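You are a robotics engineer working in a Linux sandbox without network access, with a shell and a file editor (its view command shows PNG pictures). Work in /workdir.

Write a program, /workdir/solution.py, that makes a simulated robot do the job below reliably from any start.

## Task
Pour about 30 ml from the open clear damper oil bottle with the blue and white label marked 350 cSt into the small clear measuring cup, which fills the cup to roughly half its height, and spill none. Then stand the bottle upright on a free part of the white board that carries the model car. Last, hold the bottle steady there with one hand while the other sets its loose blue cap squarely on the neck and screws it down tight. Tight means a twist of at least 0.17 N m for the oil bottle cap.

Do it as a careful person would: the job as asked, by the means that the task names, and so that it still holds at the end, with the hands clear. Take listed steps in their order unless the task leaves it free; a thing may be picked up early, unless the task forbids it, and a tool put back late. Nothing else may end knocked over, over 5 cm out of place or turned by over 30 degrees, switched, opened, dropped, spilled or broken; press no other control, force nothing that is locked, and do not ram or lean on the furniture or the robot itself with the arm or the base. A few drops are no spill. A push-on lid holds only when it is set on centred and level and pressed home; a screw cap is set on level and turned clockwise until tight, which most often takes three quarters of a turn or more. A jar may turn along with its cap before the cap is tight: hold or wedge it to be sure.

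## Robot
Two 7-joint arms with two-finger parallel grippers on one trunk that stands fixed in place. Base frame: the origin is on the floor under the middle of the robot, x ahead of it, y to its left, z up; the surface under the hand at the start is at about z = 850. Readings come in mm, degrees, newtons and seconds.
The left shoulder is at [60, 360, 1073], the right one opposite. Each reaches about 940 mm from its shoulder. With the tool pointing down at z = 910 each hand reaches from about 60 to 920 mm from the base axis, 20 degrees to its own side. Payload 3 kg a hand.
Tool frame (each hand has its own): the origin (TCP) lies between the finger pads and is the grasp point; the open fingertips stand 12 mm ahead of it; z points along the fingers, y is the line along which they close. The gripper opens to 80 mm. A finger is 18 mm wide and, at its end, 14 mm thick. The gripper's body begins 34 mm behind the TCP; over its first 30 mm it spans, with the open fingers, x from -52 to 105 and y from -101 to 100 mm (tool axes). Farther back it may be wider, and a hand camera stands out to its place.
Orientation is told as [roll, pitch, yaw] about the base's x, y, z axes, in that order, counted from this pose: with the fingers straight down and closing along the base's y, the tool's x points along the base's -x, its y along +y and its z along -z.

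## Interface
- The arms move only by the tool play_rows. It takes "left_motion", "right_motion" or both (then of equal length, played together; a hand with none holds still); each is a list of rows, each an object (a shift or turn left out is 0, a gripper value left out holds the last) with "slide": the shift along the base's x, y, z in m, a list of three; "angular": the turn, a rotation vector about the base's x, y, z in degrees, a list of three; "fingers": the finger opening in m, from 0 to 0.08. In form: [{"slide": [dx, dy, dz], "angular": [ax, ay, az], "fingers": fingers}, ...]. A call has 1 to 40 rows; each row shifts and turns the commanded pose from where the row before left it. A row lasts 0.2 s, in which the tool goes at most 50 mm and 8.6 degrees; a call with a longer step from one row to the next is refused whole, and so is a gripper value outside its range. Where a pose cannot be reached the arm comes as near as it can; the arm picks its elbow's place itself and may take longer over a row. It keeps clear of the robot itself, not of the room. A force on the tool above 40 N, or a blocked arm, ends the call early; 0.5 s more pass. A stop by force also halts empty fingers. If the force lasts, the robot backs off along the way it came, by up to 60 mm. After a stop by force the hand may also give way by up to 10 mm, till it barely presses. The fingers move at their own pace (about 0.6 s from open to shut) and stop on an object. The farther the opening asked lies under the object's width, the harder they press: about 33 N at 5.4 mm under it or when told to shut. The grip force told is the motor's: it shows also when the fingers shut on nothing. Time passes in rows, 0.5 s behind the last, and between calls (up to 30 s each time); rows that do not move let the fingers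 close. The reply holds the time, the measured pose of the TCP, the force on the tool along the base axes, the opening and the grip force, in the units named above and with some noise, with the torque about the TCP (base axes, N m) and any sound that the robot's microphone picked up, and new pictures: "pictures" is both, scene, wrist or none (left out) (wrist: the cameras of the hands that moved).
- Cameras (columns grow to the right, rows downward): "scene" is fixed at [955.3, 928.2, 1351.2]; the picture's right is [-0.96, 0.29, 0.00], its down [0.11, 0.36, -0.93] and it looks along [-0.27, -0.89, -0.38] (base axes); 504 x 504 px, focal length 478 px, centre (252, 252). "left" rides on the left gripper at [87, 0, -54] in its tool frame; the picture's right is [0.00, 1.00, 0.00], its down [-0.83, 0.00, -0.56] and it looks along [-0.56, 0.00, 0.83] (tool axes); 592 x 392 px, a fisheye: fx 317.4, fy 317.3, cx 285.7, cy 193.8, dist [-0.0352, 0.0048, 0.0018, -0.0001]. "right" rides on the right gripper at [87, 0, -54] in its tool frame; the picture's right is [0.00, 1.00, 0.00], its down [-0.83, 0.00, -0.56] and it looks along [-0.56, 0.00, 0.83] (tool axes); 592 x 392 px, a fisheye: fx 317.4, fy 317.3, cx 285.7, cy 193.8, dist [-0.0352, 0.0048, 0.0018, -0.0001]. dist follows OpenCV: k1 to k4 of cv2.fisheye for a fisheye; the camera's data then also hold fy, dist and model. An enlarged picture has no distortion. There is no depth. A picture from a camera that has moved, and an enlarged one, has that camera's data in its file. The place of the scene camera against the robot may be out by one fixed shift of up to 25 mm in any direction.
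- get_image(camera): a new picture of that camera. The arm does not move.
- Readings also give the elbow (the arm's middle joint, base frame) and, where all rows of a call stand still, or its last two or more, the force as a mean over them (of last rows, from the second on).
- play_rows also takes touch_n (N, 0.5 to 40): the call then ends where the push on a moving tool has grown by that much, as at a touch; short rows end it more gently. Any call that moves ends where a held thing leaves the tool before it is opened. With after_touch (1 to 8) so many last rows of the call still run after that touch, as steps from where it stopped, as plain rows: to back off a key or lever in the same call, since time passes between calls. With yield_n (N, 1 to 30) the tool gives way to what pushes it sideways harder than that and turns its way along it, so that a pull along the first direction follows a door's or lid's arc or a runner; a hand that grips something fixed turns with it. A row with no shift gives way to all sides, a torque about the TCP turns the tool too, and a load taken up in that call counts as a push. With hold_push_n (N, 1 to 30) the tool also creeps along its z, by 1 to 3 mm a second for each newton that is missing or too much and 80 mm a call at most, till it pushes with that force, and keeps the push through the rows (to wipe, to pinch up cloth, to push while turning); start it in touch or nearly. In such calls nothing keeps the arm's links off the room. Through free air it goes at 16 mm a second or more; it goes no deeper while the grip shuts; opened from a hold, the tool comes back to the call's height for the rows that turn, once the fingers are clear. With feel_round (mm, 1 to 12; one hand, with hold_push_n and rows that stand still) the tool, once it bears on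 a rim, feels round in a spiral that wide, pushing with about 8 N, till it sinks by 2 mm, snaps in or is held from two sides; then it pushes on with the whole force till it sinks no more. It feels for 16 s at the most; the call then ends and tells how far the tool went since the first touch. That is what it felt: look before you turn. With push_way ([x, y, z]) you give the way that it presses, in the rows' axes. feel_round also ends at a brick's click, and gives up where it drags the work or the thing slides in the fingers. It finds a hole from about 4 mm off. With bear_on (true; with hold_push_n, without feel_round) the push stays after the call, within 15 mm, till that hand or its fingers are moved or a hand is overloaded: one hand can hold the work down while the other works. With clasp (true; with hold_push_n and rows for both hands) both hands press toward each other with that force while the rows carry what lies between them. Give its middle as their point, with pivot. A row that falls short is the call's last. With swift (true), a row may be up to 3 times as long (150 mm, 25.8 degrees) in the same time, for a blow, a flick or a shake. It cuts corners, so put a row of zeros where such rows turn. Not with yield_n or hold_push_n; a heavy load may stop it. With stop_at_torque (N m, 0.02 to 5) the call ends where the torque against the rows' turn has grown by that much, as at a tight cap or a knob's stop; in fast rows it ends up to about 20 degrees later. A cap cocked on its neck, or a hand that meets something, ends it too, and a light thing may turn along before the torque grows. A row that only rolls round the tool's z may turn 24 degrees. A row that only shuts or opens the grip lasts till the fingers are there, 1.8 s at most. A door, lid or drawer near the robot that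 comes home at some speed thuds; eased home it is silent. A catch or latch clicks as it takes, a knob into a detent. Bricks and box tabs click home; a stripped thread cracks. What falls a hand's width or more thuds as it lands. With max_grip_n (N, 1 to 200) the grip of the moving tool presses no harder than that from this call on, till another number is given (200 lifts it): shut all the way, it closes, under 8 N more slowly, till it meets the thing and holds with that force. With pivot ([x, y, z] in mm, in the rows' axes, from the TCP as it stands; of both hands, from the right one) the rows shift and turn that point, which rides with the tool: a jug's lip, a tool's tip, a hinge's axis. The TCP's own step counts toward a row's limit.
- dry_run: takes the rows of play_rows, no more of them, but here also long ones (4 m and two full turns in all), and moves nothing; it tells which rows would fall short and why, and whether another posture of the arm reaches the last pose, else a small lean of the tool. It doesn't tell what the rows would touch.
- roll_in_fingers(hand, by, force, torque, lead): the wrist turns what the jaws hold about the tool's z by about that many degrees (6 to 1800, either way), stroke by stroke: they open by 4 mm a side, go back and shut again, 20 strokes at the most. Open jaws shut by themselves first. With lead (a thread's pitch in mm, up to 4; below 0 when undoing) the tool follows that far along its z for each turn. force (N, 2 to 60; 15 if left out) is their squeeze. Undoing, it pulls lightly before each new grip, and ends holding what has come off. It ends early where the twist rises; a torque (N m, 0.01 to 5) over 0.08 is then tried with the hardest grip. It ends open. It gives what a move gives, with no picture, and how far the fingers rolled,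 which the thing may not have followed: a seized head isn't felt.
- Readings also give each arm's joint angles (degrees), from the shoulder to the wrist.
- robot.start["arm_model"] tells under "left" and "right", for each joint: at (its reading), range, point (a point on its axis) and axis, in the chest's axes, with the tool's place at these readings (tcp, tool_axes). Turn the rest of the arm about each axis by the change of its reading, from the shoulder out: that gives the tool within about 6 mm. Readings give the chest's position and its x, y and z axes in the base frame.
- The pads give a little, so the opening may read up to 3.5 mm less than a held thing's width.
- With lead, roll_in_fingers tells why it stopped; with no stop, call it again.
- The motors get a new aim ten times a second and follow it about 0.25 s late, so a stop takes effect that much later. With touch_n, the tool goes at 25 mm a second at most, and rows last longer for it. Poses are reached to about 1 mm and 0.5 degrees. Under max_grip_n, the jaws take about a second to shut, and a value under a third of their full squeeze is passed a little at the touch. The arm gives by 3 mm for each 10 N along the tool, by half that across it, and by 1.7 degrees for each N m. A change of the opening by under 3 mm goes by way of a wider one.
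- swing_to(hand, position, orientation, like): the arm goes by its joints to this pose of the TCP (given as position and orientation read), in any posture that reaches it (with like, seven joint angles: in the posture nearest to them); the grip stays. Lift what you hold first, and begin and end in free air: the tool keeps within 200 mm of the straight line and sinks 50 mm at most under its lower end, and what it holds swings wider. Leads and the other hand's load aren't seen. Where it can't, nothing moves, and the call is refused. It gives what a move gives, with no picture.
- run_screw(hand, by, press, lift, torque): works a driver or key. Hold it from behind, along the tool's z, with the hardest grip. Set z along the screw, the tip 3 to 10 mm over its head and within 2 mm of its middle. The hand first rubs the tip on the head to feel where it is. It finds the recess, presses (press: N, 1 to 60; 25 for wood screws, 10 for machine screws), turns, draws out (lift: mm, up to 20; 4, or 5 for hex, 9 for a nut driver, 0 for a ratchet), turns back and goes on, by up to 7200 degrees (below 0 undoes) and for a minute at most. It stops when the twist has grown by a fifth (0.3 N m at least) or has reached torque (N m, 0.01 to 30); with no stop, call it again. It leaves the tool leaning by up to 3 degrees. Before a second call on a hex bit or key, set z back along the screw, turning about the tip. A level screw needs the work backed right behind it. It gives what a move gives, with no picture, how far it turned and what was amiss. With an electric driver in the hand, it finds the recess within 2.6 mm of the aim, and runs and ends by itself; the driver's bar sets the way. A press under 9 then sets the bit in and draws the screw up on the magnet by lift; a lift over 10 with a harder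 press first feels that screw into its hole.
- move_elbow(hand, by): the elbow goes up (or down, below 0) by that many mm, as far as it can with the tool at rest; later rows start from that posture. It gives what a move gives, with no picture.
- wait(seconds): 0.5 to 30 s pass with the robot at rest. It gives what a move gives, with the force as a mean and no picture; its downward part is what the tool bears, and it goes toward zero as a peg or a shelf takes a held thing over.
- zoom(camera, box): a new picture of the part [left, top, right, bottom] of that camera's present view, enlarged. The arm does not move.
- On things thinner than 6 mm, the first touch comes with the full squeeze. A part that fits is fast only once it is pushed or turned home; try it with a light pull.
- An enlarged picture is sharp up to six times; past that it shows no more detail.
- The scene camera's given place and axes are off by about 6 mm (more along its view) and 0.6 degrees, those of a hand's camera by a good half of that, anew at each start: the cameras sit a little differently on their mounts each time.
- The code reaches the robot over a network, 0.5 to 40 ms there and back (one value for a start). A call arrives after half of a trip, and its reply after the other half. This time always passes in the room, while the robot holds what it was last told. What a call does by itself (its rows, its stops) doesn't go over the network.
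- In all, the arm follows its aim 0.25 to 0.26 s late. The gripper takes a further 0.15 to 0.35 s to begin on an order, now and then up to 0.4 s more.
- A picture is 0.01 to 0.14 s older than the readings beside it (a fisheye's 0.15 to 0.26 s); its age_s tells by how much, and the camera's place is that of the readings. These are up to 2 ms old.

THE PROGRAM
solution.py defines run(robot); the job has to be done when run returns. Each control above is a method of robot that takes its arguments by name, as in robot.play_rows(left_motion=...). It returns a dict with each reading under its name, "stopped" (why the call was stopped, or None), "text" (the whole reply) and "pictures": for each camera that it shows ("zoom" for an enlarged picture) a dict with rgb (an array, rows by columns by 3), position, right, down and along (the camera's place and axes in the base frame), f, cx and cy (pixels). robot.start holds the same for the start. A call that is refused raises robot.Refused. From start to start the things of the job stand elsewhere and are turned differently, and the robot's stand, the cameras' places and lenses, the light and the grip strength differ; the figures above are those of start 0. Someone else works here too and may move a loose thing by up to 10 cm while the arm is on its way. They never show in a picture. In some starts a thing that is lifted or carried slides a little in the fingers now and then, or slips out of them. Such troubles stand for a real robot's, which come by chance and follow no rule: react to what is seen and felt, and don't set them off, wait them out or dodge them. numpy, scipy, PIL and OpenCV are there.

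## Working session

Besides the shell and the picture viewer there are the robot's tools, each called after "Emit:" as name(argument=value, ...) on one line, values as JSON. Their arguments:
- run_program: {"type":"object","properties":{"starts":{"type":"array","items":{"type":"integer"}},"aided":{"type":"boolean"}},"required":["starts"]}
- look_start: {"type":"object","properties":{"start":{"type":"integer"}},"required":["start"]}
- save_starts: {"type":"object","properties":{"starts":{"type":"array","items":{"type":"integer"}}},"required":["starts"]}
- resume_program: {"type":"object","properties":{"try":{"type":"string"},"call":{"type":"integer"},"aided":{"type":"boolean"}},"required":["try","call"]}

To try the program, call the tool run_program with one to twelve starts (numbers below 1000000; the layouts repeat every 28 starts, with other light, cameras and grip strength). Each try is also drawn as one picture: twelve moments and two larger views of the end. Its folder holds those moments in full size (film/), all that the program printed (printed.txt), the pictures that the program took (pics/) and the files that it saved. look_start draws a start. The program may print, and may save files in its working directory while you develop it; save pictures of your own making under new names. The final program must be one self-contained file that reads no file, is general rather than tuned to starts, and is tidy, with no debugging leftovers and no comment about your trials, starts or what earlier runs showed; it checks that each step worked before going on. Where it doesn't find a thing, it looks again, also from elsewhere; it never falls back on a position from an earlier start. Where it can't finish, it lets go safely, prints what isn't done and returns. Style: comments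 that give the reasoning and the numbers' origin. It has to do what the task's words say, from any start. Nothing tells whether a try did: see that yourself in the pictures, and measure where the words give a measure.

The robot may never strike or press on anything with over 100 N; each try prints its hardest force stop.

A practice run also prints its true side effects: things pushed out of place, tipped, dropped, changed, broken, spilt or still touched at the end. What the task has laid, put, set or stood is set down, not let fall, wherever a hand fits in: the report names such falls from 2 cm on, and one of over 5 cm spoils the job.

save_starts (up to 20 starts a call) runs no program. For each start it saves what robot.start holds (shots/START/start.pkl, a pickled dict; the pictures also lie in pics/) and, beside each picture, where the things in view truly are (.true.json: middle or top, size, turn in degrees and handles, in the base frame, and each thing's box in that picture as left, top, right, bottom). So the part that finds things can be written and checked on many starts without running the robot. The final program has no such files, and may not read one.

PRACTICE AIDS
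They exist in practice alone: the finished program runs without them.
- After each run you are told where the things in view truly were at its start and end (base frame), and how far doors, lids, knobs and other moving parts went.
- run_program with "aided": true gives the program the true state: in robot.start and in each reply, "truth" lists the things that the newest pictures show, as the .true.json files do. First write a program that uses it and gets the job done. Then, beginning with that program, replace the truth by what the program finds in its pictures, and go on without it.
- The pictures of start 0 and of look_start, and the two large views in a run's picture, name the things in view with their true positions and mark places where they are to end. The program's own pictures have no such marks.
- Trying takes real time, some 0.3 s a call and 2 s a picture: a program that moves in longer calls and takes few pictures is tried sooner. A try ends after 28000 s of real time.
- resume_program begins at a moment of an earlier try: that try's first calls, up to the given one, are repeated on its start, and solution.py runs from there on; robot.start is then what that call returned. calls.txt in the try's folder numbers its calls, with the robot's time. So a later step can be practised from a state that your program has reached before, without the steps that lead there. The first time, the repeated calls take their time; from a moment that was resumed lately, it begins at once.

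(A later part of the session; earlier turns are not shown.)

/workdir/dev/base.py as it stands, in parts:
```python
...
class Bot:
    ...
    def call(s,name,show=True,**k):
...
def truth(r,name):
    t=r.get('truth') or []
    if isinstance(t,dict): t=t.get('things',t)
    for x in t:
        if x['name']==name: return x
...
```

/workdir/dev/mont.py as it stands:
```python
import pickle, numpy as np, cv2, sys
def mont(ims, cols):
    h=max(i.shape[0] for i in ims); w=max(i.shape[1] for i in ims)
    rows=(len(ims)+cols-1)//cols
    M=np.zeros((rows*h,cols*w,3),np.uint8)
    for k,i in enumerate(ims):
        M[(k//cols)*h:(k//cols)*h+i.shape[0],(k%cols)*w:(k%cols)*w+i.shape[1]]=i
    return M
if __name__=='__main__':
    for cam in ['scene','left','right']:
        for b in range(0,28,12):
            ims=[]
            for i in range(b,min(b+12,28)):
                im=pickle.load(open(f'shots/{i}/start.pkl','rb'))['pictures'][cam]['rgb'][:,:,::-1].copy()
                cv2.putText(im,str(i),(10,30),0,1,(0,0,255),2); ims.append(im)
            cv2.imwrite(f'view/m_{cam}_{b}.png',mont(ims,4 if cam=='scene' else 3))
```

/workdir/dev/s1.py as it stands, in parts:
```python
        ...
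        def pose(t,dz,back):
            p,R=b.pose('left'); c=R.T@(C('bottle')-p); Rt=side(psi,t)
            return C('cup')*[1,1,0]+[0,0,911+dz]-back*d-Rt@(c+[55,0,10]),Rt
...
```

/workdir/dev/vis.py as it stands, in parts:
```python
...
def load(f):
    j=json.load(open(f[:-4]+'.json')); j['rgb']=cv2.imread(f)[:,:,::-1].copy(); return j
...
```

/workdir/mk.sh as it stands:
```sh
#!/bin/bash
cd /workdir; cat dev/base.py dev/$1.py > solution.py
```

Emit:
run_program(starts=[1,2,7,18], aided=true)

```text
start 1: the program ran to its end; ended at 162 s after 133 calls; force stops 0; side effects: none; picture: runs/013_start1/film.png
truly, at the start (base frame, mm): damper oil bottle middle [525.0, -213.0, 905.0], turned 42.0 degrees; measuring cup middle [681.0, 371.0, 882.0], turned 18.0 degrees; set-up board middle [908.0, 50.0, 860.0], turned -90.0 degrees; rear axle middle [749.0, 42.0, 904.0], turned to 0.0 degrees (shut 0.0, open 360.0); wheel hub middle [749.0, 4.0, 904.0], turned to 0.0 degrees (shut 0.0, open 360.0); oil bottle cap middle [680.0, -170.0, 861.0], turned -90.0 degrees; spur gear middle [760.0, -254.0, 859.0], turned -90.0 degrees; parts tray middle [760.0, -280.0, 863.0], turned -90.0 degrees; spur gear middle [760.0, -304.0, 859.0], turned -90.0 degrees; plus battery lead middle [853.0, 78.0, 914.0]
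truly, at the end (base frame, mm): damper oil bottle middle [731.0, -63.0, 922.0], turned 59.0 degrees; measuring cup middle [681.0, 371.0, 882.0], turned 18.0 degrees; set-up board middle [908.0, 50.0, 860.0], turned -90.0 degrees; oil bottle cap middle [731.0, -63.0, 973.0], turned 64.0 degrees; wheel hub middle [749.0, 4.0, 904.0], turned to 0.0 degrees (shut 0.0, open 360.0); pinion gear middle [771.0, 17.0, 907.0], turned to -0.0 degrees (shut 0.0, open 360.0); rear axle middle [749.0, 42.0, 904.0], turned to 0.0 degrees (shut 0.0, open 360.0); spur gear middle [760.0, -254.0, 859.0], turned -90.0 degrees; plus battery plug middle [822.0, 85.0, 913.0], turned -69.0 degrees; model car chassis middle [873.0, 50.0, 918.0], turned -90.0 degrees; parts tray middle [760.0, -280.0, 863.0], turned -90.0 degrees; plus battery lead middle [853.0, 78.0, 914.0]; minus battery lead middle [851.0, 69.0, 903.0]; car stand middle [840.0, 56.0, 877.0], turned -90.0 degrees; spur gear middle [760.0, -304.0, 859.0], turned -90.0 degrees; tie rod middle [934.0, 33.0, 914.0], turned to -0.0 degrees (shut -15.0, open 15.0)
truly, parts that move: rear axle turns from 0 (shut) to 360 (open) degrees: 0 at the start, 0 to 0 on the way, 0 at the end; wheel hub turns from 0 (shut) to 360 (open) degrees: 0 at the start, 0 to 0 on the way, 0 at the end; lap timer reset key slides from 0 (shut) to 1 (open) mm: -0 at the start, -0 to -0 on the way, -0 at the end; lap timer start key slides from 0 (shut) to 1 (open) mm: -0 at the start, -0 to -0 on the way, -0 at the end; transmitter steering wheel turns from 0 (shut) to 35 (open) degrees: 0 at the start, 0 to 0 on the way, 0 at the end; transmitter power switch slides from 0 (shut) to 10 (open) mm: 0 at the start, 0 to 0 on the way, 0 at the end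; pinion gear turns from 0 (shut) to 360 (open) degrees: -0 at the start, -0 to -0 on the way, -0 at the end; tie rod turns from -15 (shut) to 15 (open) degrees: -0 at the start, -0 to -0 on the way, -0 at the end
[24.9, 38.8, -1.5, 75.7, 0.9, 65.5, 48.4] F [0.9, -0.4, 2.7] T [-0.23, 0.18, -0.03] o 25.1 27.5 STOP None
119 play_rows right t 143.8 [731.3, -62.9, 974.4] [-0.1, -0.1, -24.9] q [24.9, 39.0, -1.4, 75.7, 0.9, 65.3, 48.4] F [0.2, -0.7, 0.7] T [0.01, 0.01, 0.01] o 36.2 0.1 STOP None
120 play_rows right t 145.2 [731.5, -62.7, 974.5] [0.0, 0.3, 55.3] q [15.5, 39.8, 11.8, 75.1, -8.4, 66.2, -27.2] F [-0.1, 0.3, 0.1] T [0.01, 0.01, -0.05] o 36.2 0.1 STOP None
121 play_rows right t 146.1 [731.5, -62.6, 974.6] [0.0, 0.3, 55.2] q [15.6, 39.8, 11.7, 75.1, -8.3, 66.2, -27.2] F [-0.1, 0.7, -0.3] T [-0.01, 0.01, 0.0] o 24.9 28.5 STOP None
122 play_rows right t 149.8 [731.8, -63.1, 973.4] [-0.2, 0.1, -25.0] q [24.9, 39.3, -1.4, 75.2, 0.9, 65.8, 48.4] F [-1.1, -1.3, 3.4] T [-0.12, 0.11, 0.04] o 24.9 28.0 STOP None
123 play_rows right t 150.8 [731.9, -63.0, 971.7] [0.3, 0.1, -25.0] q [24.7, 39.1, -1.3, 76.0, 1.2, 64.8, 48.2] F [-0.2, 0.0, -0.8] T [0.03, -0.01, 0.0] o 36.1 0.2 STOP None
124 play_rows right t 152.3 [731.8, -62.5, 972.0] [0.2, -0.2, 55.6] q [15.2, 39.8, 12.1, 75.7, -8.2, 65.3, -27.7] F [0.7, -0.5, -0.2] T [-0.01, 0.0, 0.01] o 36.1 0.0 STOP None
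125 play_rows right t 153.5 [731.9, -62.6, 971.9] [0.2, -0.2, 55.0] q [15.2, 39.7, 12.0, 75.7, -8.1, 65.3, -27.1] F [-0.7, 0.0, 0.0] T [0.01, 0.02, 0.0] o 24.9 27.9 STOP None
126 play_rows right t 155.5 [732.1, -62.7, 971.7] [0.2, -0.1, 34.9] q [17.6, 39.5, 8.6, 75.7, -5.8, 65.1, -8.1] F [0.9, 0.1, -0.4] T [0.0, 0.02, -0.09] o 24.9 28.1 STOP stopped in row 5 (right hand): the torque grew by the amount asked; the commanded pose is now the measured one
     ['stopped in row 5 (right hand): the torque grew by the amount asked; the commanded pose is now the measured one']
127 play_rows right t 156.6 [732.1, -62.7, 971.6] [0.2, -0.1, 34.9] q [17.6, 39.5, 8.6, 75.7, -5.8, 65.1, -8.1] F [-1.2, -0.2, -0.3] T [0.01, -0.02, 0.0] o 50.0 0.0 STOP None
128 play_rows right t 158.8 [732.2, -62.3, 1071.7] [0.2, -0.1, 34.9] q [18.0, 36.8, 9.0, 65.5, -5.3, 78.1, -8.6] F [0.0, 0.6, -0.1] T [-0.04, 0.02, 0.0] o 50.0 0.2 STOP None
  @ capped  cap [732.0, -63.0, 973.0] tilt 1
131 play_rows left t 160.0 [731.0, -62.9, 920.8] [-134.5, 89.8, 59.9] q [30.9, 51.7, 15.6, 86.6, -123.9, 74.9, -42.1] F [0.4, 0.5, -0.2] T [-0.02, -0.01, -0.02] o 60.2 0.0 STOP None
132 play_rows left t 162.4 [653.8, -84.1, 951.0] [-133.1, 89.8, 61.2] q [34.7, 42.5, 17.8, 98.9, -118.7, 81.0, -40.8] F [-0.4, -0.5, -0.1] T [0.0, 0.01, -0.02] o 60.2 0.0 STOP None
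  @ end

start 2: the program ran to its end; ended at 162 s after 133 calls; force stops 0; side effects: none; picture: runs/013_start2/film.png
truly, at the start (base frame, mm): damper oil bottle middle [379.0, 182.0, 905.0], turned -156.0 degrees; measuring cup middle [628.0, 481.0, 882.0], turned -94.0 degrees; set-up board middle [858.0, 100.0, 860.0], turned -90.0 degrees; oil bottle cap middle [630.0, -120.0, 861.0], turned -90.0 degrees; wheel hub middle [699.0, 54.0, 904.0], turned to 0.0 degrees (shut 0.0, open 360.0); rear axle middle [699.0, 92.0, 904.0], turned to 0.0 degrees (shut 0.0, open 360.0); spur gear middle [710.0, -204.0, 859.0], turned -90.0 degrees; parts tray middle [710.0, -230.0, 863.0], turned -90.0 degrees; spur gear middle [710.0, -254.0, 859.0], turned -90.0 degrees; battery pack middle [700.0, 520.0, 862.0], turned -83.0 degrees
truly, at the end (base frame, mm): damper oil bottle middle [680.0, -16.0, 922.0], turned 160.0 degrees; measuring cup middle [628.0, 481.0, 882.0], turned -95.0 degrees; set-up board middle [858.0, 100.0, 860.0], turned -90.0 degrees; oil bottle cap middle [680.0, -16.0, 973.0], turned 62.0 degrees; wheel hub middle [699.0, 54.0, 904.0], turned to 0.0 degrees (shut 0.0, open 360.0); pinion gear middle [721.0, 67.0, 907.0], turned to -0.0 degrees (shut 0.0, open 360.0); rear axle middle [699.0, 92.0, 904.0], turned to 0.0 degrees (shut 0.0, open 360.0); spur gear middle [710.0, -204.0, 859.0], turned -90.0 degrees; plus battery plug middle [772.0, 135.0, 913.0], turned -69.0 degrees; parts tray middle [710.0, -230.0, 863.0], turned -90.0 degrees; model car chassis middle [823.0, 100.0, 918.0], turned -90.0 degrees; car stand middle [790.0, 106.0, 877.0], turned -90.0 degrees; plus battery lead middle [803.0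, 128.0, 914.0]; minus battery lead middle [801.0, 119.0, 903.0]; minus battery plug middle [779.0, 130.0, 891.0], turned -127.0 degrees; spur gear middle [710.0, -254.0, 859.0], turned -90.0 degrees
truly, parts that move: wheel hub turns from 0 (shut) to 360 (open) degrees: 0 at the start, 0 to 0 on the way, 0 at the end; rear axle turns from 0 (shut) to 360 (open) degrees: 0 at the start, 0 to 0 on the way, 0 at the end; tie rod turns from -15 (shut) to 15 (open) degrees: 0 at the start, 0 to 0 on the way, -0 at the end; lap timer reset key slides from 0 (shut) to 1 (open) mm: -0 at the start, -0 to -0 on the way, -0 at the end; lap timer start key slides from 0 (shut) to 1 (open) mm: -0 at the start, -0 to -0 on the way, -0 at the end; transmitter steering wheel turns from 0 (shut) to 35 (open) degrees: 0 at the start, 0 to 0 on the way, 0 at the end; transmitter power switch slides from 0 (shut) to 10 (open) mm: 0 at the start, 0 to 0 on the way, 0 at the end; pinion gear turns from 0 (shut) to 360 (open) degrees: -0 at the start, -0 to -0 on the way, -0 at the end
-6.9, 84.6, 4.3, 61.8, 51.9] F [-0.7, -1.1, 4.1] T [-0.17, -0.06, -0.04] o 25.3 21.1 STOP None
119 play_rows right t 143.6 [679.7, -15.3, 976.8] [0.1, -0.2, -25.2] q [34.5, 33.6, -6.9, 84.7, 4.2, 61.8, 52.0] F [-0.1, 0.5, -0.2] T [-0.02, -0.04, 0.02] o 36.1 0.1 STOP None
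120 play_rows right t 145.2 [678.7, -15.4, 974.5] [-0.2, 0.3, 55.3] q [23.9, 33.7, 6.7, 84.7, -4.5, 62.0, -23.6] F [-0.2, 0.2, 0.0] T [0.0, -0.03, 0.01] o 36.1 0.0 STOP None
121 play_rows right t 146.3 [679.2, -15.8, 974.9] [-0.2, 0.2, 55.1] q [23.9, 33.7, 6.6, 84.6, -4.5, 62.1, -23.6] F [0.2, -0.9, -0.2] T [-0.02, 0.02, 0.01] o 25.2 20.6 STOP None
122 play_rows right t 150.0 [679.3, -15.4, 973.9] [0.1, -0.1, -24.9] q [33.6, 33.7, -5.8, 84.8, 3.7, 61.6, 52.0] F [0.9, 0.9, 2.8] T [0.04, -0.03, -0.03] o 25.2 21.2 STOP None
123 play_rows right t 151.2 [679.3, -15.5, 971.1] [-0.1, 0.0, -24.9] q [33.6, 34.0, -5.8, 84.7, 3.6, 61.6, 52.0] F [-0.3, -0.2, -0.4] T [-0.01, 0.0, 0.01] o 36.1 0.0 STOP None
124 play_rows right t 152.5 [678.9, -16.0, 971.8] [-0.4, 0.1, 55.3] q [23.1, 33.8, 7.6, 85.1, -5.2, 61.4, -23.3] F [-1.0, 1.3, 0.0] T [0.01, -0.02, -0.02] o 36.1 0.1 STOP None
125 play_rows right t 153.7 [678.9, -16.0, 971.8] [-0.4, 0.1, 55.1] q [23.2, 33.8, 7.6, 85.1, -5.2, 61.4, -23.1] F [0.9, -1.0, -0.9] T [-0.01, 0.01, 0.02] o 25.1 21.6 STOP None
126 play_rows right t 155.5 [678.8, -15.8, 971.5] [-0.2, -0.1, 33.3] q [25.8, 33.7, 4.2, 85.1, -2.9, 61.2, -2.6] F [0.8, -0.1, 0.4] T [0.03, 0.01, -0.14] o 25.1 20.5 STOP stopped in row 5 (right hand): the torque grew by the amount asked; the commanded pose is now the measured one
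     ['stopped in row 5 (right hand): the torque grew by the amount asked; the commanded pose is now the measured one']
127 play_rows right t 156.7 [678.8, -15.8, 971.5] [-0.2, -0.1, 33.3] q [25.8, 33.7, 4.2, 85.1, -2.9, 61.2, -2.6] F [-0.4, -0.1, 0.3] T [-0.01, 0.01, -0.01] o 49.9 0.1 STOP None
128 play_rows right t 158.8 [679.4, -16.1, 1072.5] [-0.2, -0.1, 33.3] q [25.7, 29.8, 4.6, 76.3, -2.6, 73.9, -2.9] F [0.4, 0.3, -0.6] T [-0.02, 0.01, 0.02] o 49.9 0.0 STOP None
  @ capped  cap [680.0, -15.0, 973.0] tilt 0
131 play_rows left t 160.1 [680.3, -15.2, 920.0] [-23.1, 89.7, 171.6] q [34.0, 41.1, 10.6, 104.0, -121.2, 76.2, -33.7] F [-0.4, -0.4, 0.0] T [0.02, -0.02, 0.0] o 59.9 0.1 STOP None
132 play_rows left t 162.4 [602.7, -36.6, 949.8] [-22.6, 89.7, 172.1] q [38.3, 32.9, 13.7, 114.1, -115.2, 81.6, -33.7] F [0.5, -0.2, 1.1] T [-0.02, -0.02, 0.02] o 59.9 0.1 STOP None
  @ end

start 7: the program ran to its end; ended at 160 s after 133 calls; force stops 0; side effects: none; picture: runs/013_start7/film.png
truly, at the start (base frame, mm): damper oil bottle middle [530.0, -246.0, 905.0], turned 161.0 degrees; measuring cup middle [623.0, 231.0, 882.0], turned 177.0 degrees; set-up board middle [858.0, 0.0, 860.0], turned -90.0 degrees; rear axle middle [699.0, -8.0, 904.0], turned to 0.0 degrees (shut 0.0, open 360.0); pinion gear middle [721.0, -33.0, 907.0], turned to -0.0 degrees (shut 0.0, open 360.0); wheel hub middle [699.0, -46.0, 904.0], turned to 0.0 degrees (shut 0.0, open 360.0); plus battery lead middle [803.0, 28.0, 914.0]; minus battery lead middle [801.0, 19.0, 903.0]; model car chassis middle [823.0, 0.0, 918.0], turned -90.0 degrees; car stand middle [790.0, 6.0, 877.0], turned -90.0 degrees; gear grease lid middle [842.0, 106.0, 884.0], turned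 -87.0 degrees; cleaning swab middle [765.0, 252.0, 855.0], turned -22.0 degrees; jar holder middle [842.0, 106.0, 879.0], turned -108.0 degrees; gear grease jar middle [842.0, 106.0, 877.0], turned -87.0 degrees; dusting brush middle [688.0, -494.0, 858.0], turned -20.0 degrees; tie rod middle [868.0, 21.0, 916.0], turned to 0.0 degrees (shut -15.0, open 15.0)
truly, at the end (base frame, mm): damper oil bottle middle [677.0, -107.0, 922.0], turned 179.0 degrees; measuring cup middle [623.0, 231.0, 882.0], turned 177.0 degrees; set-up board middle [858.0, 0.0, 860.0], turned -90.0 degrees; oil bottle cap middle [677.0, -107.0, 973.0], turned 62.0 degrees; wheel hub middle [699.0, -46.0, 904.0], turned to 0.0 degrees (shut 0.0, open 360.0); pinion gear middle [721.0, -33.0, 907.0], turned to -0.0 degrees (shut 0.0, open 360.0); rear axle middle [699.0, -8.0, 904.0], turned to 0.0 degrees (shut 0.0, open 360.0); spur gear middle [710.0, -304.0, 859.0], turned -90.0 degrees; plus battery plug middle [772.0, 35.0, 913.0], turned -69.0 degrees; model car chassis middle [823.0, 0.0, 918.0], turned -90.0 degrees; plus battery lead middle [803.0, 28.0, 914.0]; minus battery lead middle [801.0, 19.0, 903.0]; car stand middle [790.0, 6.0, 877.0], turned -90.0 degrees; minus battery plug middle [779.0, 30.0, 891.0], turned -127.0 degrees; parts tray middle [710.0, -330.0, 863.0], turned -90.0 degrees; spur gear middle [710.0, -354.0, 859.0], turned -90.0 degrees
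truly, parts that move: rear axle turns from 0 (shut) to 360 (open) degrees: 0 at the start, 0 to 0 on the way, 0 at the end; pinion gear turns from 0 (shut) to 360 (open) degrees: -0 at the start, -0 to -0 on the way, -0 at the end; wheel hub turns from 0 (shut) to 360 (open) degrees: 0 at the start, 0 to 0 on the way, 0 at the end; tie rod turns from -15 (shut) to 15 (open) degrees: 0 at the start, 0 to 0 on the way, -0 at the end; lap timer reset key slides from 0 (shut) to 1 (open) mm: -0 at the start, -0 to -0 on the way, -0 at the end; transmitter steering wheel turns from 0 (shut) to 35 (open) degrees: 0 at the start, 0 to 0 on the way, 0 at the end; lap timer start key slides from 0 (shut) to 1 (open) mm: -0 at the start, -0 to -0 on the way, -0 at the end; transmitter power switch slides from 0 (shut) to 10 (open) mm: 0 at the start, 0 to 0 on the way, 0 at the end
7, 3.1, 96.7, -1.4, 57.9, 48.0] F [-2.0, 1.2, 3.2] T [0.05, 0.06, -0.01] o 24.9 33.2 STOP None
119 play_rows right t 140.8 [676.5, -106.5, 978.3] [-0.2, 0.3, -24.8] q [19.7, 25.7, 3.0, 96.7, -1.5, 58.0, 48.0] F [0.4, 0.2, -0.5] T [-0.01, -0.02, 0.01] o 36.1 0.1 STOP None
120 play_rows right t 142.2 [677.6, -107.1, 976.0] [-0.2, 0.0, 55.3] q [9.5, 26.5, 14.9, 96.9, -8.0, 57.5, -28.2] F [-0.1, -0.4, -0.8] T [0.02, 0.0, 0.01] o 36.1 0.1 STOP None
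121 play_rows right t 143.3 [677.4, -106.9, 976.2] [-0.1, 0.0, 54.7] q [9.5, 26.5, 14.8, 96.9, -7.9, 57.5, -27.6] F [-1.1, 0.1, 0.2] T [0.02, 0.03, 0.0] o 25.2 32.8 STOP None
122 play_rows right t 147.0 [677.7, -106.7, 975.5] [0.0, 0.1, -25.4] q [20.0, 26.0, 2.6, 96.9, -1.3, 57.3, 48.4] F [-1.1, -0.4, 3.5] T [-0.03, 0.07, 0.01] o 25.0 32.4 STOP None
123 play_rows right t 148.4 [677.6, -106.8, 973.3] [0.0, 0.1, -25.4] q [20.0, 26.1, 2.6, 97.0, -1.3, 57.1, 48.5] F [0.5, 0.5, 0.6] T [-0.02, 0.01, 0.01] o 35.8 0.0 STOP None
124 play_rows right t 149.9 [677.4, -106.9, 972.8] [0.0, -0.1, 55.4] q [9.5, 26.7, 14.8, 97.2, -7.8, 57.0, -28.4] F [-0.5, -0.2, 0.0] T [-0.02, 0.03, 0.01] o 35.8 0.1 STOP None
125 play_rows right t 151.0 [677.3, -106.8, 972.8] [0.1, -0.1, 55.4] q [9.5, 26.8, 14.8, 97.1, -7.7, 57.0, -28.4] F [0.4, 0.5, -0.7] T [0.01, 0.03, 0.01] o 25.1 33.1 STOP None
126 play_rows right t 152.9 [677.4, -106.9, 972.5] [0.1, -0.1, 32.8] q [12.5, 26.5, 11.3, 97.1, -5.8, 56.9, -7.1] F [-0.4, -0.2, -0.1] T [-0.01, 0.05, -0.17] o 24.9 32.7 STOP stopped in row 5 (right hand): the torque grew by the amount asked; the commanded pose is now the measured one
     ['stopped in row 5 (right hand): the torque grew by the amount asked; the commanded pose is now the measured one']
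127 play_rows right t 154.0 [677.4, -107.0, 972.5] [0.1, -0.1, 33.2] q [12.4, 26.5, 11.4, 97.1, -5.9, 56.9, -7.3] F [0.3, -1.0, -0.1] T [0.04, 0.02, 0.0] o 49.6 0.1 STOP None
128 play_rows right t 156.1 [676.7, -106.8, 1071.1] [0.1, -0.1, 33.2] q [12.2, 21.5, 12.0, 89.8, -4.5, 69.2, -8.2] F [0.3, 0.2, 0.0] T [-0.01, 0.01, -0.02] o 49.6 0.0 STOP None
  @ capped  cap [677.0, -107.0, 973.0] tilt 0
131 play_rows left t 157.2 [677.2, -106.7, 920.7] [-148.5, 89.9, 46.1] q [36.1, 50.9, 17.0, 88.7, -119.8, 80.4, -42.5] F [0.3, 0.7, 0.0] T [-0.04, 0.02, 0.0] o 59.7 0.1 STOP None
132 play_rows left t 159.5 [599.3, -127.5, 951.4] [-143.3, 89.9, 51.2] q [40.2, 43.0, 19.6, 98.5, -114.2, 86.4, -41.8] F [-0.5, -1.0, 0.2] T [-0.02, 0.01, 0.0] o 59.7 0.0 STOP None
  @ end

start 18: the program ran to its end; ended at 154 s after 133 calls; force stops 0; side effects: none; picture: runs/013_start18/film.png
truly, at the start (base frame, mm): damper oil bottle middle [341.0, 196.0, 905.0], turned -104.0 degrees; measuring cup middle [624.0, 410.0, 882.0], turned -7.0 degrees; set-up board middle [808.0, 100.0, 860.0], turned -90.0 degrees; battery pack middle [650.0, 520.0, 862.0], turned -83.0 degrees; wheel hub middle [649.0, 54.0, 904.0], turned to 0.0 degrees (shut 0.0, open 360.0); battery pack middle [718.0, 475.0, 862.0], turned -86.0 degrees; rear axle middle [649.0, 92.0, 904.0], turned to 0.0 degrees (shut 0.0, open 360.0); oil bottle cap middle [580.0, -120.0, 861.0], turned -90.0 degrees; cleaning swab middle [715.0, 352.0, 855.0], turned -22.0 degrees; transmitter power switch middle [855.0, 588.0, 1043.0], slid to 0.0 (shut 0.0, open 10.0); transmitter steering wheel middle [818.0, 630.0, 1005.0], turned to 0.0 degrees (shut 0.0, open 35.0); battery pack middle [785.0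, 470.0, 862.0], turned -93.0 degrees; lap timer reset key middle [658.0, 677.0, 866.0], slid to -0.0 (shut 0.0, open 1.0); plus battery lead middle [753.0, 128.0, 914.0]; model car chassis middle [773.0, 100.0, 918.0], turned -90.0 degrees; spur gear middle [660.0, -204.0, 859.0], turned -90.0 degrees
truly, at the end (base frame, mm): damper oil bottle middle [629.0, -14.0, 922.0], turned -151.0 degrees; measuring cup middle [624.0, 410.0, 882.0], turned -7.0 degrees; set-up board middle [808.0, 100.0, 860.0], turned -90.0 degrees; oil bottle cap middle [629.0, -14.0, 973.0], turned 63.0 degrees; wheel hub middle [649.0, 54.0, 904.0], turned to 0.0 degrees (shut 0.0, open 360.0); pinion gear middle [671.0, 67.0, 907.0], turned to -0.0 degrees (shut 0.0, open 360.0); rear axle middle [649.0, 92.0, 904.0], turned to 0.0 degrees (shut 0.0, open 360.0); spur gear middle [660.0, -204.0, 859.0], turned -90.0 degrees; plus battery plug middle [722.0, 135.0, 913.0], turned -69.0 degrees; model car chassis middle [773.0, 100.0, 918.0], turned -90.0 degrees; parts tray middle [660.0, -230.0, 863.0], turned -90.0 degrees; plus battery lead middle [753.0, 128.0, 914.0]; minus battery lead middle [751.0, 119.0, 903.0]; car stand middle [740.0, 106.0, 877.0], turned -90.0 degrees; minus battery plug middle [729.0, 130.0, 891.0], turned -127.0 degrees; spur gear middle [660.0, -254.0, 859.0], turned -90.0 degrees
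truly, parts that move: wheel hub turns from 0 (shut) to 360 (open) degrees: 0 at the start, 0 to 0 on the way, 0 at the end; rear axle turns from 0 (shut) to 360 (open) degrees: 0 at the start, 0 to 0 on the way, 0 at the end; transmitter power switch slides from 0 (shut) to 10 (open) mm: 0 at the start, 0 to 0 on the way, 0 at the end; transmitter steering wheel turns from 0 (shut) to 35 (open) degrees: 0 at the start, 0 to 0 on the way, 0 at the end; lap timer reset key slides from 0 (shut) to 1 (open) mm: -0 at the start, -0 to -0 on the way, -0 at the end; pinion gear turns from 0 (shut) to 360 (open) degrees: -0 at the start, -0 to -0 on the way, -0 at the end; tie rod turns from -15 (shut) to 15 (open) degrees: -0 at the start, -0 to -0 on the way, -0 at the end; tie rod turns from -15 (shut) to 15 (open) degrees: 0 at the start, 0 to 0 on the way, 0 at the end
5.1] q [37.0, 25.6, -6.6, 97.3, 3.2, 57.0, 54.4] F [0.1, -1.2, 3.5] T [-0.16, -0.08, 0.0] o 24.7 34.0 STOP None
119 play_rows right t 135.7 [629.1, -13.7, 974.6] [-0.2, 0.0, -25.1] q [37.0, 25.9, -6.5, 97.1, 3.3, 57.2, 54.4] F [-0.7, -0.7, 0.3] T [-0.03, 0.0, 0.06] o 35.7 0.0 STOP None
120 play_rows right t 137.3 [628.9, -14.1, 974.8] [-0.3, 0.1, 55.2] q [26.2, 25.8, 6.0, 97.4, -3.5, 57.0, -21.7] F [-0.2, 0.4, 0.3] T [0.0, 0.04, 0.04] o 35.7 0.1 STOP None
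121 play_rows right t 138.2 [629.0, -14.1, 974.7] [-0.3, 0.1, 55.2] q [26.2, 25.8, 6.0, 97.4, -3.5, 57.0, -21.7] F [0.1, 0.3, 0.2] T [0.02, 0.02, -0.01] o 24.9 33.7 STOP None
122 play_rows right t 141.9 [629.4, -13.9, 973.9] [0.0, 0.0, -25.2] q [35.9, 25.9, -5.3, 97.3, 2.8, 57.0, 54.8] F [-0.2, -0.8, 3.4] T [-0.1, 0.02, -0.03] o 24.9 34.1 STOP None
123 play_rows right t 143.3 [629.3, -13.7, 971.6] [0.0, 0.0, -25.2] q [35.9, 26.0, -5.3, 97.4, 2.8, 56.7, 54.8] F [0.3, 0.2, 0.3] T [0.04, -0.02, 0.02] o 35.9 0.2 STOP None
124 play_rows right t 144.8 [629.3, -13.3, 971.1] [-0.2, 0.3, 55.5] q [25.1, 26.3, 7.3, 97.2, -4.2, 57.0, -21.5] F [0.0, -0.3, -0.3] T [-0.02, -0.02, 0.01] o 35.9 0.1 STOP None
125 play_rows right t 145.9 [629.4, -13.5, 971.1] [-0.2, 0.3, 55.3] q [25.1, 26.3, 7.3, 97.2, -4.2, 57.0, -21.4] F [-0.4, 0.1, 0.2] T [-0.01, 0.0, 0.01] o 24.6 34.2 STOP None
126 play_rows right t 147.6 [629.7, -13.6, 970.9] [-0.2, 0.2, 34.3] q [27.6, 26.2, 4.3, 97.2, -2.5, 56.9, -1.5] F [-0.7, -0.2, -0.3] T [-0.02, 0.0, -0.11] o 24.6 34.0 STOP stopped in row 5 (right hand): the torque grew by the amount asked; the commanded pose is now the measured one
     ['stopped in row 5 (right hand): the torque grew by the amount asked; the commanded pose is now the measured one']
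127 play_rows right t 148.7 [629.7, -13.6, 970.9] [-0.2, 0.2, 34.8] q [27.6, 26.2, 4.4, 97.2, -2.5, 56.9, -1.9] F [0.4, -0.2, 0.2] T [0.0, 0.0, 0.03] o 49.6 0.0 STOP None
128 play_rows right t 150.8 [630.3, -13.9, 1071.0] [-0.2, 0.2, 34.8] q [27.2, 21.3, 4.9, 89.5, -2.1, 69.5, -2.3] F [-0.5, 0.1, -0.4] T [-0.01, 0.0, 0.0] o 49.6 0.1 STOP None
  @ capped  cap [629.0, -14.0, 973.0] tilt 0
131 play_rows left t 151.9 [628.9, -14.0, 920.4] [-25.4, 89.9, 169.3] q [33.7, 37.0, 14.7, 112.6, -119.8, 81.6, -31.5] F [-0.6, 0.3, 0.4] T [-0.02, 0.0, -0.01] o 59.8 0.1 STOP None
132 play_rows left t 154.2 [551.4, -34.9, 950.4] [-17.3, 89.9, 177.4] q [38.0, 29.6, 18.6, 120.9, -112.5, 86.6, -31.9] F [0.4, 0.3, -0.2] T [0.02, 0.02, -0.04] o 59.8 0.0 STOP None
  @ end
```

```bash
cd /workdir; for s in 1 2 7 18; do echo "=== $s"; grep -E "^  @ \S+ +\S|inhand|REFUSED|reach|LOST" runs/013_start$s/printed.txt | awk '/inhand/{ if ($0!=last) printf "      %s\n",$0; last=$0; next} {print}' | grep -v "pour8\|tilt7" | sed -e 's/  */ /g' | cut -c1-150 | paste -sd'|' | cut -c1-3300; done
```

```text
=== 1
 @ start bottle [525.0, -213.0, 905.0] tilt 0 cup [681.0, 371.0, 882.0] tilt 0 cap [680.0, -170.0, 861.0] tilt 0 board [908.0, 50.0, 860.0] tilt 0| inhand bottle [-7.2 0. 0.1] tilt 0 open 35.2| @ lift25 bottle [525.0, -213.0, 930.0] tilt 0| inhand bottle [-6.2 -0. 0.3] tilt 0 open 35.2| @ lifted bottle [525.0, -213.0, 1034.0] tilt 0| inhand bottle [-6.1 0.1 0.3] tilt 0 open 35.2| @ carried bottle [588.0, 296.0, 1036.0] tilt 0| inhand bottle [-6.2 0.3 -0.3] tilt 0 open 35.2| @ tilt50 bottle [589.0, 297.0, 983.0] tilt 50| inhand bottle [-6.3 -0.3 -0.1] tilt 50 open 35.2| inhand bottle [-6.9 -0.2 0.1] tilt 70 open 35.2| inhand bottle [-6.8 -0.3 0. ] tilt 76 open 35.2| inhand bottle [-6.7 0.2 0.5] tilt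 81 open 35.2| inhand bottle [-6.6 -0.1 0.5] tilt 85 open 35.1| inhand bottle [-7. -0.2 0.4] tilt 87 open 35.1| inhand bottle [-6.3 0.7 0.4] tilt 88 open 34.9| @ poured bottle [635.0, 335.0, 935.0] tilt 68| @ upright bottle [588.0, 295.0, 1037.0] tilt 0| inhand bottle [-6.2 0.4 -0.2] tilt 0 open 34.9| inhand cap [0.1 0.2 5.5] tilt 0 open 24.6| @ caplift25 cap [680.0, -170.0, 887.0] tilt 0| inhand cap [0.2 0.3 5.1] tilt 0 open 24.6| @ caplifted cap [680.0, -171.0, 1017.0] tilt 0| inhand cap [ 0.4 -0.7 5. ] tilt 0 open 24.6| @ capparked cap [720.0, -296.0, 1071.0] tilt 0| inhand cap [ 0.6 -0.3 5.5] tilt 0 open 24.6| @ overboard bottle [701.0, -73.0, 1037.0] tilt 0| inhand bottle [-6.3 0.3 -0.5] tilt 0 open 34.9| @ near bottle [730.0, -64.0, 943.0] tilt 0| inhand bottle [-6.9 -0.2 -0.7] tilt 0 open 34.9| @ down bottle [731.0, -65.0, 922.0] tilt 0| inhand bottle [-6.7 0.4 0.3] tilt 0 open 34.9| inhand bottle [1.3 0.1 0.1] tilt 0 open 35.4| @ hover130 cap [731.0, -64.0, 1046.0] tilt 0| @ hover cap [730.0, -63.0, 994.0] tilt 0| inhand cap [0.6 0.6 4.7] tilt 0 open 24.7| @ hover40 cap [732.0, -63.0, 987.0] tilt 0| @ seated cap [731.0, -63.0, 975.0] tilt 0| @ capped cap [732.0, -63.0, 973.0] tilt 1
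=== 2
 @ start bottle [379.0, 182.0, 905.0] tilt 0 cup [628.0, 481.0, 882.0] tilt 0 cap [630.0, -120.0, 861.0] tilt 0 board [858.0, 100.0, 860.0] tilt 0| inhand bottle [-6.9 -0.1 0.8] tilt 0 open 35.8| @ lift25 bottle [379.0, 183.0, 930.0] tilt 0| inhand bottle [-6.9 -0.4 0.6] tilt 0 open 35.8| @ lifted bottle [379.0, 182.0, 1032.0] tilt 1| inhand bottle [-6.9 -0.1 0.1] tilt 1 open 35.8| @ carried bottle [550.0, 390.0, 1035.0] tilt 0| inhand bottle [-7.1 0. 0.6] tilt 0 open 35.8| @ tilt50 bottle [551.0, 391.0, 984.0] tilt 50| inhand bottle [-6.8 -0.5 1.1] tilt 50 open 35.8| inhand bottle [-6.9 -0.6 1. ] tilt 70 open 35.8| inhand bottle [-7.1 -0. 1. ] tilt 76 open 35.8| inhand bottle [-7.2 0.4 0.4] tilt 81 open 36.0| inhand bottle [-6.7 -0.4 1.4] tilt 85 open 36.0| inhand bottle [-6.8 0.2 1.3] tilt 87 open 35.9| inhand bottle [-6.9 0.4 1.3] tilt 88 open 35.9| @ poured bottle [590.0, 436.0, 935.0] tilt 68| @ upright bottle [551.0, 388.0, 1037.0] tilt 0| inhand bottle [-6.7 -0.1 0.4] tilt 0 open 35.9| inhand cap [0.1 0.4 4.8] tilt 0 open 24.9| @ caplift25 cap [630.0, -121.0, 887.0] tilt 0| inhand cap [ 0.2 -0.1 5.2] tilt 0 open 24.9| @ caplifted cap [631.0, -121.0, 1017.0] tilt 0| inhand cap [-0.1 -0.3 5.3] tilt 0 open 24.9| @ capparked cap [669.0, -246.0, 1071.0] tilt 0| inhand cap [-0.4 0.1 5.2] tilt 0 open 24.9| @ overboard bottle [652.0, -24.0, 1036.0] tilt 0| inhand bottle [-6.6 -0. 1. ] tilt 0 open 35.9| @ near bottle [679.0, -17.0, 943.0] tilt 0| inhand bottle [-6.7 0.3 0.4] tilt 0 open 35.9| @ down bottle [680.0, -16.0, 922.0] tilt 0| inhand bottle [-7. -0.1 1. ] tilt 0 open 35.9| inhand bottle [ 1.8 0.6 -0.4] tilt 0 open 36.0| @ hover130 cap [679.0, -17.0, 1047.0] tilt 0| @ hover cap [679.0, -17.0, 995.0] tilt 0| inhand cap [0.2 0.7 5.3] tilt 0 open 24.9| @ hover40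 cap [681.0, -16.0, 989.0] tilt 0| @ seated cap [680.0, -15.0, 976.0] tilt 0| @ capped cap [680.0, -15.0, 973.0] tilt 0
=== 7
 @ start bottle [530.0, -246.0, 905.0] tilt 0 cup [623.0, 231.0, 882.0] tilt 0 board [858.0, 0.0, 860.0] tilt 0| @ survey1 cap [630.0, -220.0, 861.0] tilt 0| ['left hand out of reach, approached as far as the arm can: row 1 (row 1: joint 7 at its end (1 is at the shoulder); short by 12.0 mm and 0.0 degrees| inhand bottle [-6.6 0.4 -0.3] tilt 0 open 35.3| @ lift25 bottle [530.0, -246.0, 930.0] tilt 0| inhand bottle [-6.5 0.2 0.1] tilt 0 open 35.3| @ lifted bottle [530.0, -246.0, 1034.0] tilt 0| inhand bottle [-6.3 -0.2 -0.2] tilt 0 open 35.4| @ carried bottle [515.0, 181.0, 1036.0] tilt 0| inhand bottle [-6.6 -0.1 0.1] tilt 0 open 35.4| @ tilt50 bottle [516.0, 181.0, 983.0] tilt 50| inhand bottle [-7.2 0.1 0.1] tilt 50 open 35.4| inhand bottle [-6.7 0.1 0.3] tilt 70 open 35.4| inhand bottle [-6.6 -0.2 0.5] tilt 76 open 35.4| inhand bottle [-6.6 -0.1 0.4] tilt 81 open 35.3| inhand bottle [-7. -0.2 0.1] tilt 85 open 35.3| inhand bottle [-7.1 -0.1 0.2] tilt 87 open 35.3| inhand bottle [-6.2 -0. 0.5] tilt 88 open 35.3| @ poured bottle [568.0, 206.0, 935.0] tilt 68| @ upright bottle [515.0, 180.0, 1036.0] tilt 0| inhand bottle [-6.2 -0.1 -0.4] tilt 0 open 35.3| inhand cap [-0.2 0.3 5.7] tilt 0 open 25.0| @ caplift25 cap [630.0, -219.0, 887.0] tilt 0| inhand cap [0.2 0.3 6.5] tilt 0 open 25.0| @ caplifted cap [630.0, -219.0, 1015.0] tilt 0| inhand cap [-0.1 -0.1 6.4] tilt 0 open 25.0| @ capparked cap [670.0, -345.0, 1071.0] tilt 0| inhand cap [ 0.4 -0.1 5.8] tilt 0 open 25.0| @ overboard bottle [650.0, -123.0, 1035.0] tilt 0| inhand bottle [-6.5 -0.3 -0.1] tilt 0 open 35.3| @ near bottle [681.0, -115.0, 941.0] tilt 0| inhand bottle [-7. 0. 0.3] tilt 0 open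 35.3| @ down bottle [680.0, -115.0, 922.0] tilt 0| inhand bottle [-6.5 -0.3 -0.4] tilt 0 open 35.3| @ released bottle [677.0, -106.0, 922.0] tilt 0| inhand bottle [ 1.2 0.4 -0.4] tilt 0 open 35.0| @ hover130 cap [677.0, -106.0, 1045.0] tilt 0| @ hover cap [677.0, -107.0, 994.0] tilt 0| inhand cap [-0.4 0.3 6.4] tilt 0 open 25.0| @ hover40 cap [677.0, -107.0, 988.0] tilt 0| @ seated cap [677.0, -107.0, 976.0] tilt 0| @ capped cap [677.0, -107.0, 973.0] tilt 0
=== 18
 @ start bottle [341.0, 196.0, 905.0] tilt 0 cup [624.0, 410.0, 882.0] tilt 0 cap [580.0, -120.0, 861.0] tilt 0 board [808.0, 100.0, 860.0] tilt 0| inhand bottle [-8.1 0.1 -0. ] tilt 0 open 35.0| @ lift25 bottle [341.0, 196.0, 929.0] tilt 0| inhand bottle [-8.4 0.2 -0.7] tilt 0 open 35.0| @ lifted bottle [341.0, 196.0, 1032.0] tilt 0| inhand bottle [-7.9 0. -0.7] tilt 0 open 35.0| @ carried bottle [537.0, 328.0, 1036.0] tilt 0| inhand bottle [-7.7 0.3 -0.2] tilt 0 open 35.0| @ tilt50 bottle [538.0, 329.0, 983.0] tilt 50| inhand bottle [-8.4 0.2 0.4] tilt 50 open 35.0| inhand bottle [-8.2 0.2 -0.3] tilt 70 open 35.0| inhand bottle [-8.2 0. -0.5] tilt 76 open 35.0| inhand bottle [-8.4 -0.1 0.1] tilt 81 open 35.0| inhand bottle [-8.5 -0.1 0.2] tilt 85 open 35.0| inhand bottle [-8. -0.1 -0.8] tilt 87 open 35.0| inhand bottle [-8.2 -0.5 0.1] tilt 88 open 35.0| @ poured bottle [581.0, 370.0, 934.0] tilt 68| @ upright bottle [537.0, 328.0, 1037.0] tilt 0| inhand bottle [-7.8 0.5 -0.2] tilt 0 open 35.0| inhand cap [ 0.1 -0. 5.4] tilt 0 open 24.8| @ caplift25 cap [580.0, -119.0, 887.0] tilt 0| inhand cap [0.6 0.6 6.1] tilt 0 open 24.8| @ caplifted cap [580.0, -120.0, 1016.0] tilt 0| inhand cap [0.5 0.1 5.9] tilt 0 open 24.8| @ capparked cap [620.0, -245.0, 1071.0] tilt 0| inhand cap [-0. -0.3 5.9] tilt 0 open 24.8| @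 overboard bottle [600.0, -22.0, 1033.0] tilt 0| inhand bottle [-8.4 -0.2 0.4] tilt 0 open 35.0| @ near bottle [630.0, -16.0, 942.0] tilt 0| inhand bottle [-8. 0.4 -0.5] tilt 0 open 35.0| @ down bottle [630.0, -15.0, 922.0] tilt 0| inhand bottle [-8.1 -0.1 0.3] tilt 0 open 35.0| inhand bottle [ 1.6 -0.6 0.6] tilt 0 open 35.1| @ hover130 cap [629.0, -13.0, 1046.0] tilt 0| @ hover cap [629.0, -14.0, 993.0] tilt 0| inhand cap [-0.1 0.1 5.8] tilt 0 open 24.8| @ hover40 cap [629.0, -15.0, 987.0] tilt 0| @ seated cap [629.0, -14.0, 975.0] tilt 0| @ capped cap [629.0, -14.0, 973.0] tilt 0
```

```bash
cd /workdir; grep -n -B4 -A3 "out of reach" runs/013_start7/printed.txt | cut -c1-420; echo; grep -n -B8 -A4 "@ released" runs/013_start7/printed.txt | cut -c1-260
```

```text
10-  @ bottletop0 
11-13 play_rows left t 16.0 [529.0, -245.8, 1029.7] [-0.1, 0.0, 87.5] q [83.0, 80.6, -101.1, 50.9, 89.5, 104.3, 118.6] F [0.4, 0.3, 0.0] T [-0.02, 0.04, 0.01] o 80.1 0.0 STOP None
12-  @ bottletop90 
13-16 play_rows left t 16.7 [528.9, -244.8, 1036.5] [-0.2, 0.0, 87.7] q [82.7, 80.0, -101.0, 50.3, 89.1, 104.7, 119.0] F [0.3, 0.8, 0.8] T [-0.02, 0.02, 0.02] o 80.1 0.1 STOP None
14:     ['left hand out of reach, approached as far as the arm can: row 1 (row 1: joint 7 at its end (1 is at the shoulder); short by 12.0 mm and 0.0 degrees)']
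15--6.447671018878999 [  36.8   28.2   39.8  110.6 -118.4   84.2  -49.2] True
16-17 swing_to left t 23.1 [431.1, -234.5, 1072.2] [-128.4, 89.9, 45.3] q [37.9, 27.8, 38.5, 110.5, -117.9, 83.9, -49.1] F [0.4, 1.5, -1.2] T [0.01, 0.01, 0.03] o 80.1 0.1 STOP None
17-  @ swung 

87-92 play_rows left t 110.4 [680.7, -115.1, 948.0] [-120.4, 89.7, 74.6] q [35.7, 49.5, 18.2, 87.3, -118.9, 80.3, -45.6] F [-0.7, 0.0, -1.0] T [-0.02, -0.01, 0.02] o 35.3 32.7 STOP None
88-  @ near  bottle [681.0, -115.0, 941.0] tilt 0
89-     inhand bottle [-7.   0.   0.3] tilt 0 open 35.3
90-94 play_rows left t 112.7 [680.5, -115.2, 928.5] [-119.1, 89.7, 76.0] q [36.3, 51.6, 17.5, 86.4, -119.2, 80.6, -44.5] F [-0.1, -0.5, 0.4] T [0.0, 0.02, -0.01] o 35.3 33.0 STOP stopped in row 9 (left hand): the force on the tool changed by as much as was ask
91-     ["stopped in row 9 (left hand): the force on the tool changed by as much as was asked; the commanded pose now lies on the row's line, as far along as the tool got"]
92-  @ down  bottle [680.0, -115.0, 922.0] tilt 0
93-     inhand bottle [-6.5 -0.3 -0.4] tilt 0 open 35.3
94-96 play_rows left t 113.6 [680.4, -115.2, 928.5] [-118.7, 89.7, 76.3] q [36.3, 51.6, 17.5, 86.4, -119.2, 80.6, -44.5] F [0.2, -0.1, -0.4] T [-0.01, 0.0, -0.01] o 55.1 0.1 STOP None
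95:  @ released  bottle [677.0, -106.0, 922.0] tilt 0
96-98 play_rows left t 114.9 [677.4, -106.4, 920.8] [-123.7, 89.7, 71.4] q [36.1, 51.1, 17.2, 88.3, -119.5, 80.9, -42.9] F [-0.9, 0.1, -0.8] T [0.0, 0.01, 0.0] o 55.1 0.0 STOP None
97-99 play_rows left t 116.7 [677.3, -106.5, 920.8] [-124.8, 89.7, 70.2] q [36.1, 51.1, 17.2, 88.3, -119.4, 80.9, -42.9] F [0.5, -0.7, 0.2] T [-0.03, -0.02, -0.01] o 35.0 32.5 STOP None
98-  @ regrip 
99-     inhand bottle [ 1.2  0.4 -0.4] tilt 0 open 35.0
```

```bash
cd /workdir; cat > dev/lk.py <<'EOF'
import sys,pickle,cv2,numpy as np
sys.path.insert(0,'dev')
from mont import mont
def looks(d):
    S=pickle.load(open(f'{d}/looks.pkl','rb'))
    for s in S:
        for k in ('pic','zoom'):
            if s.get(k): s[k]['rgb']=cv2.imdecode(s[k]['rgb'],1)
    return S
if __name__=='__main__':
    out,cols,kind,tags=sys.argv[1],int(sys.argv[2]),sys.argv[3],sys.argv[4].split(',')
    ims=[]
    for d in sys.argv[5:]:
        for s in looks(d):
            if s['tag'] in tags and s.get(kind):
                im=s[kind]['rgb'][:,:,::-1].copy(); cv2.putText(im,d.split('/')[-1]+' '+s['tag'],(5,18),0,.6,(0,0,255),2); ims.append(im)
    cv2.imwrite(f'view/{out}.png',mont(ims,cols))
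EOF
python dev/lk.py a 3 pic down,released,end runs/013_start7 runs/013_start1; sed -n 92,100p runs/013_start7/calls.txt
cat > dev/e10.py <<'EOF'
def run(robot):
    b=Bot(robot)
    def tr(tag):
        r=b.call('get_image',camera='left',show=False); B=truth(r,'damper oil bottle'); p,R=b.pose('left')
        print(tag,B['centre'],B['yaw'],B['tilt'],R.T@(B['centre']-p),r['left_opening'],r['left_ft_force'])
    tr('held')
    for k in range(5):
        for o in ([55],[39,43,55],[80],[55],[55])[k]:
            b.call('play_rows',left_motion=[{'fingers':o/1000}],show=False); tr(f'open{o}')
        b.call('wait',seconds=2,show=False); tr('waited')
        b.call('play_rows',left_motion=[{'fingers':0}],show=False); tr('shut')
EOF
./mk.sh e10
```

```text
92 110.4 s play_rows
93 110.4 s get_image
94 112.7 s play_rows
95 112.7 s get_image
96 113.6 s play_rows
97 113.6 s get_image
98 114.9 s play_rows
99 116.7 s play_rows
100 116.7 s get_image
```

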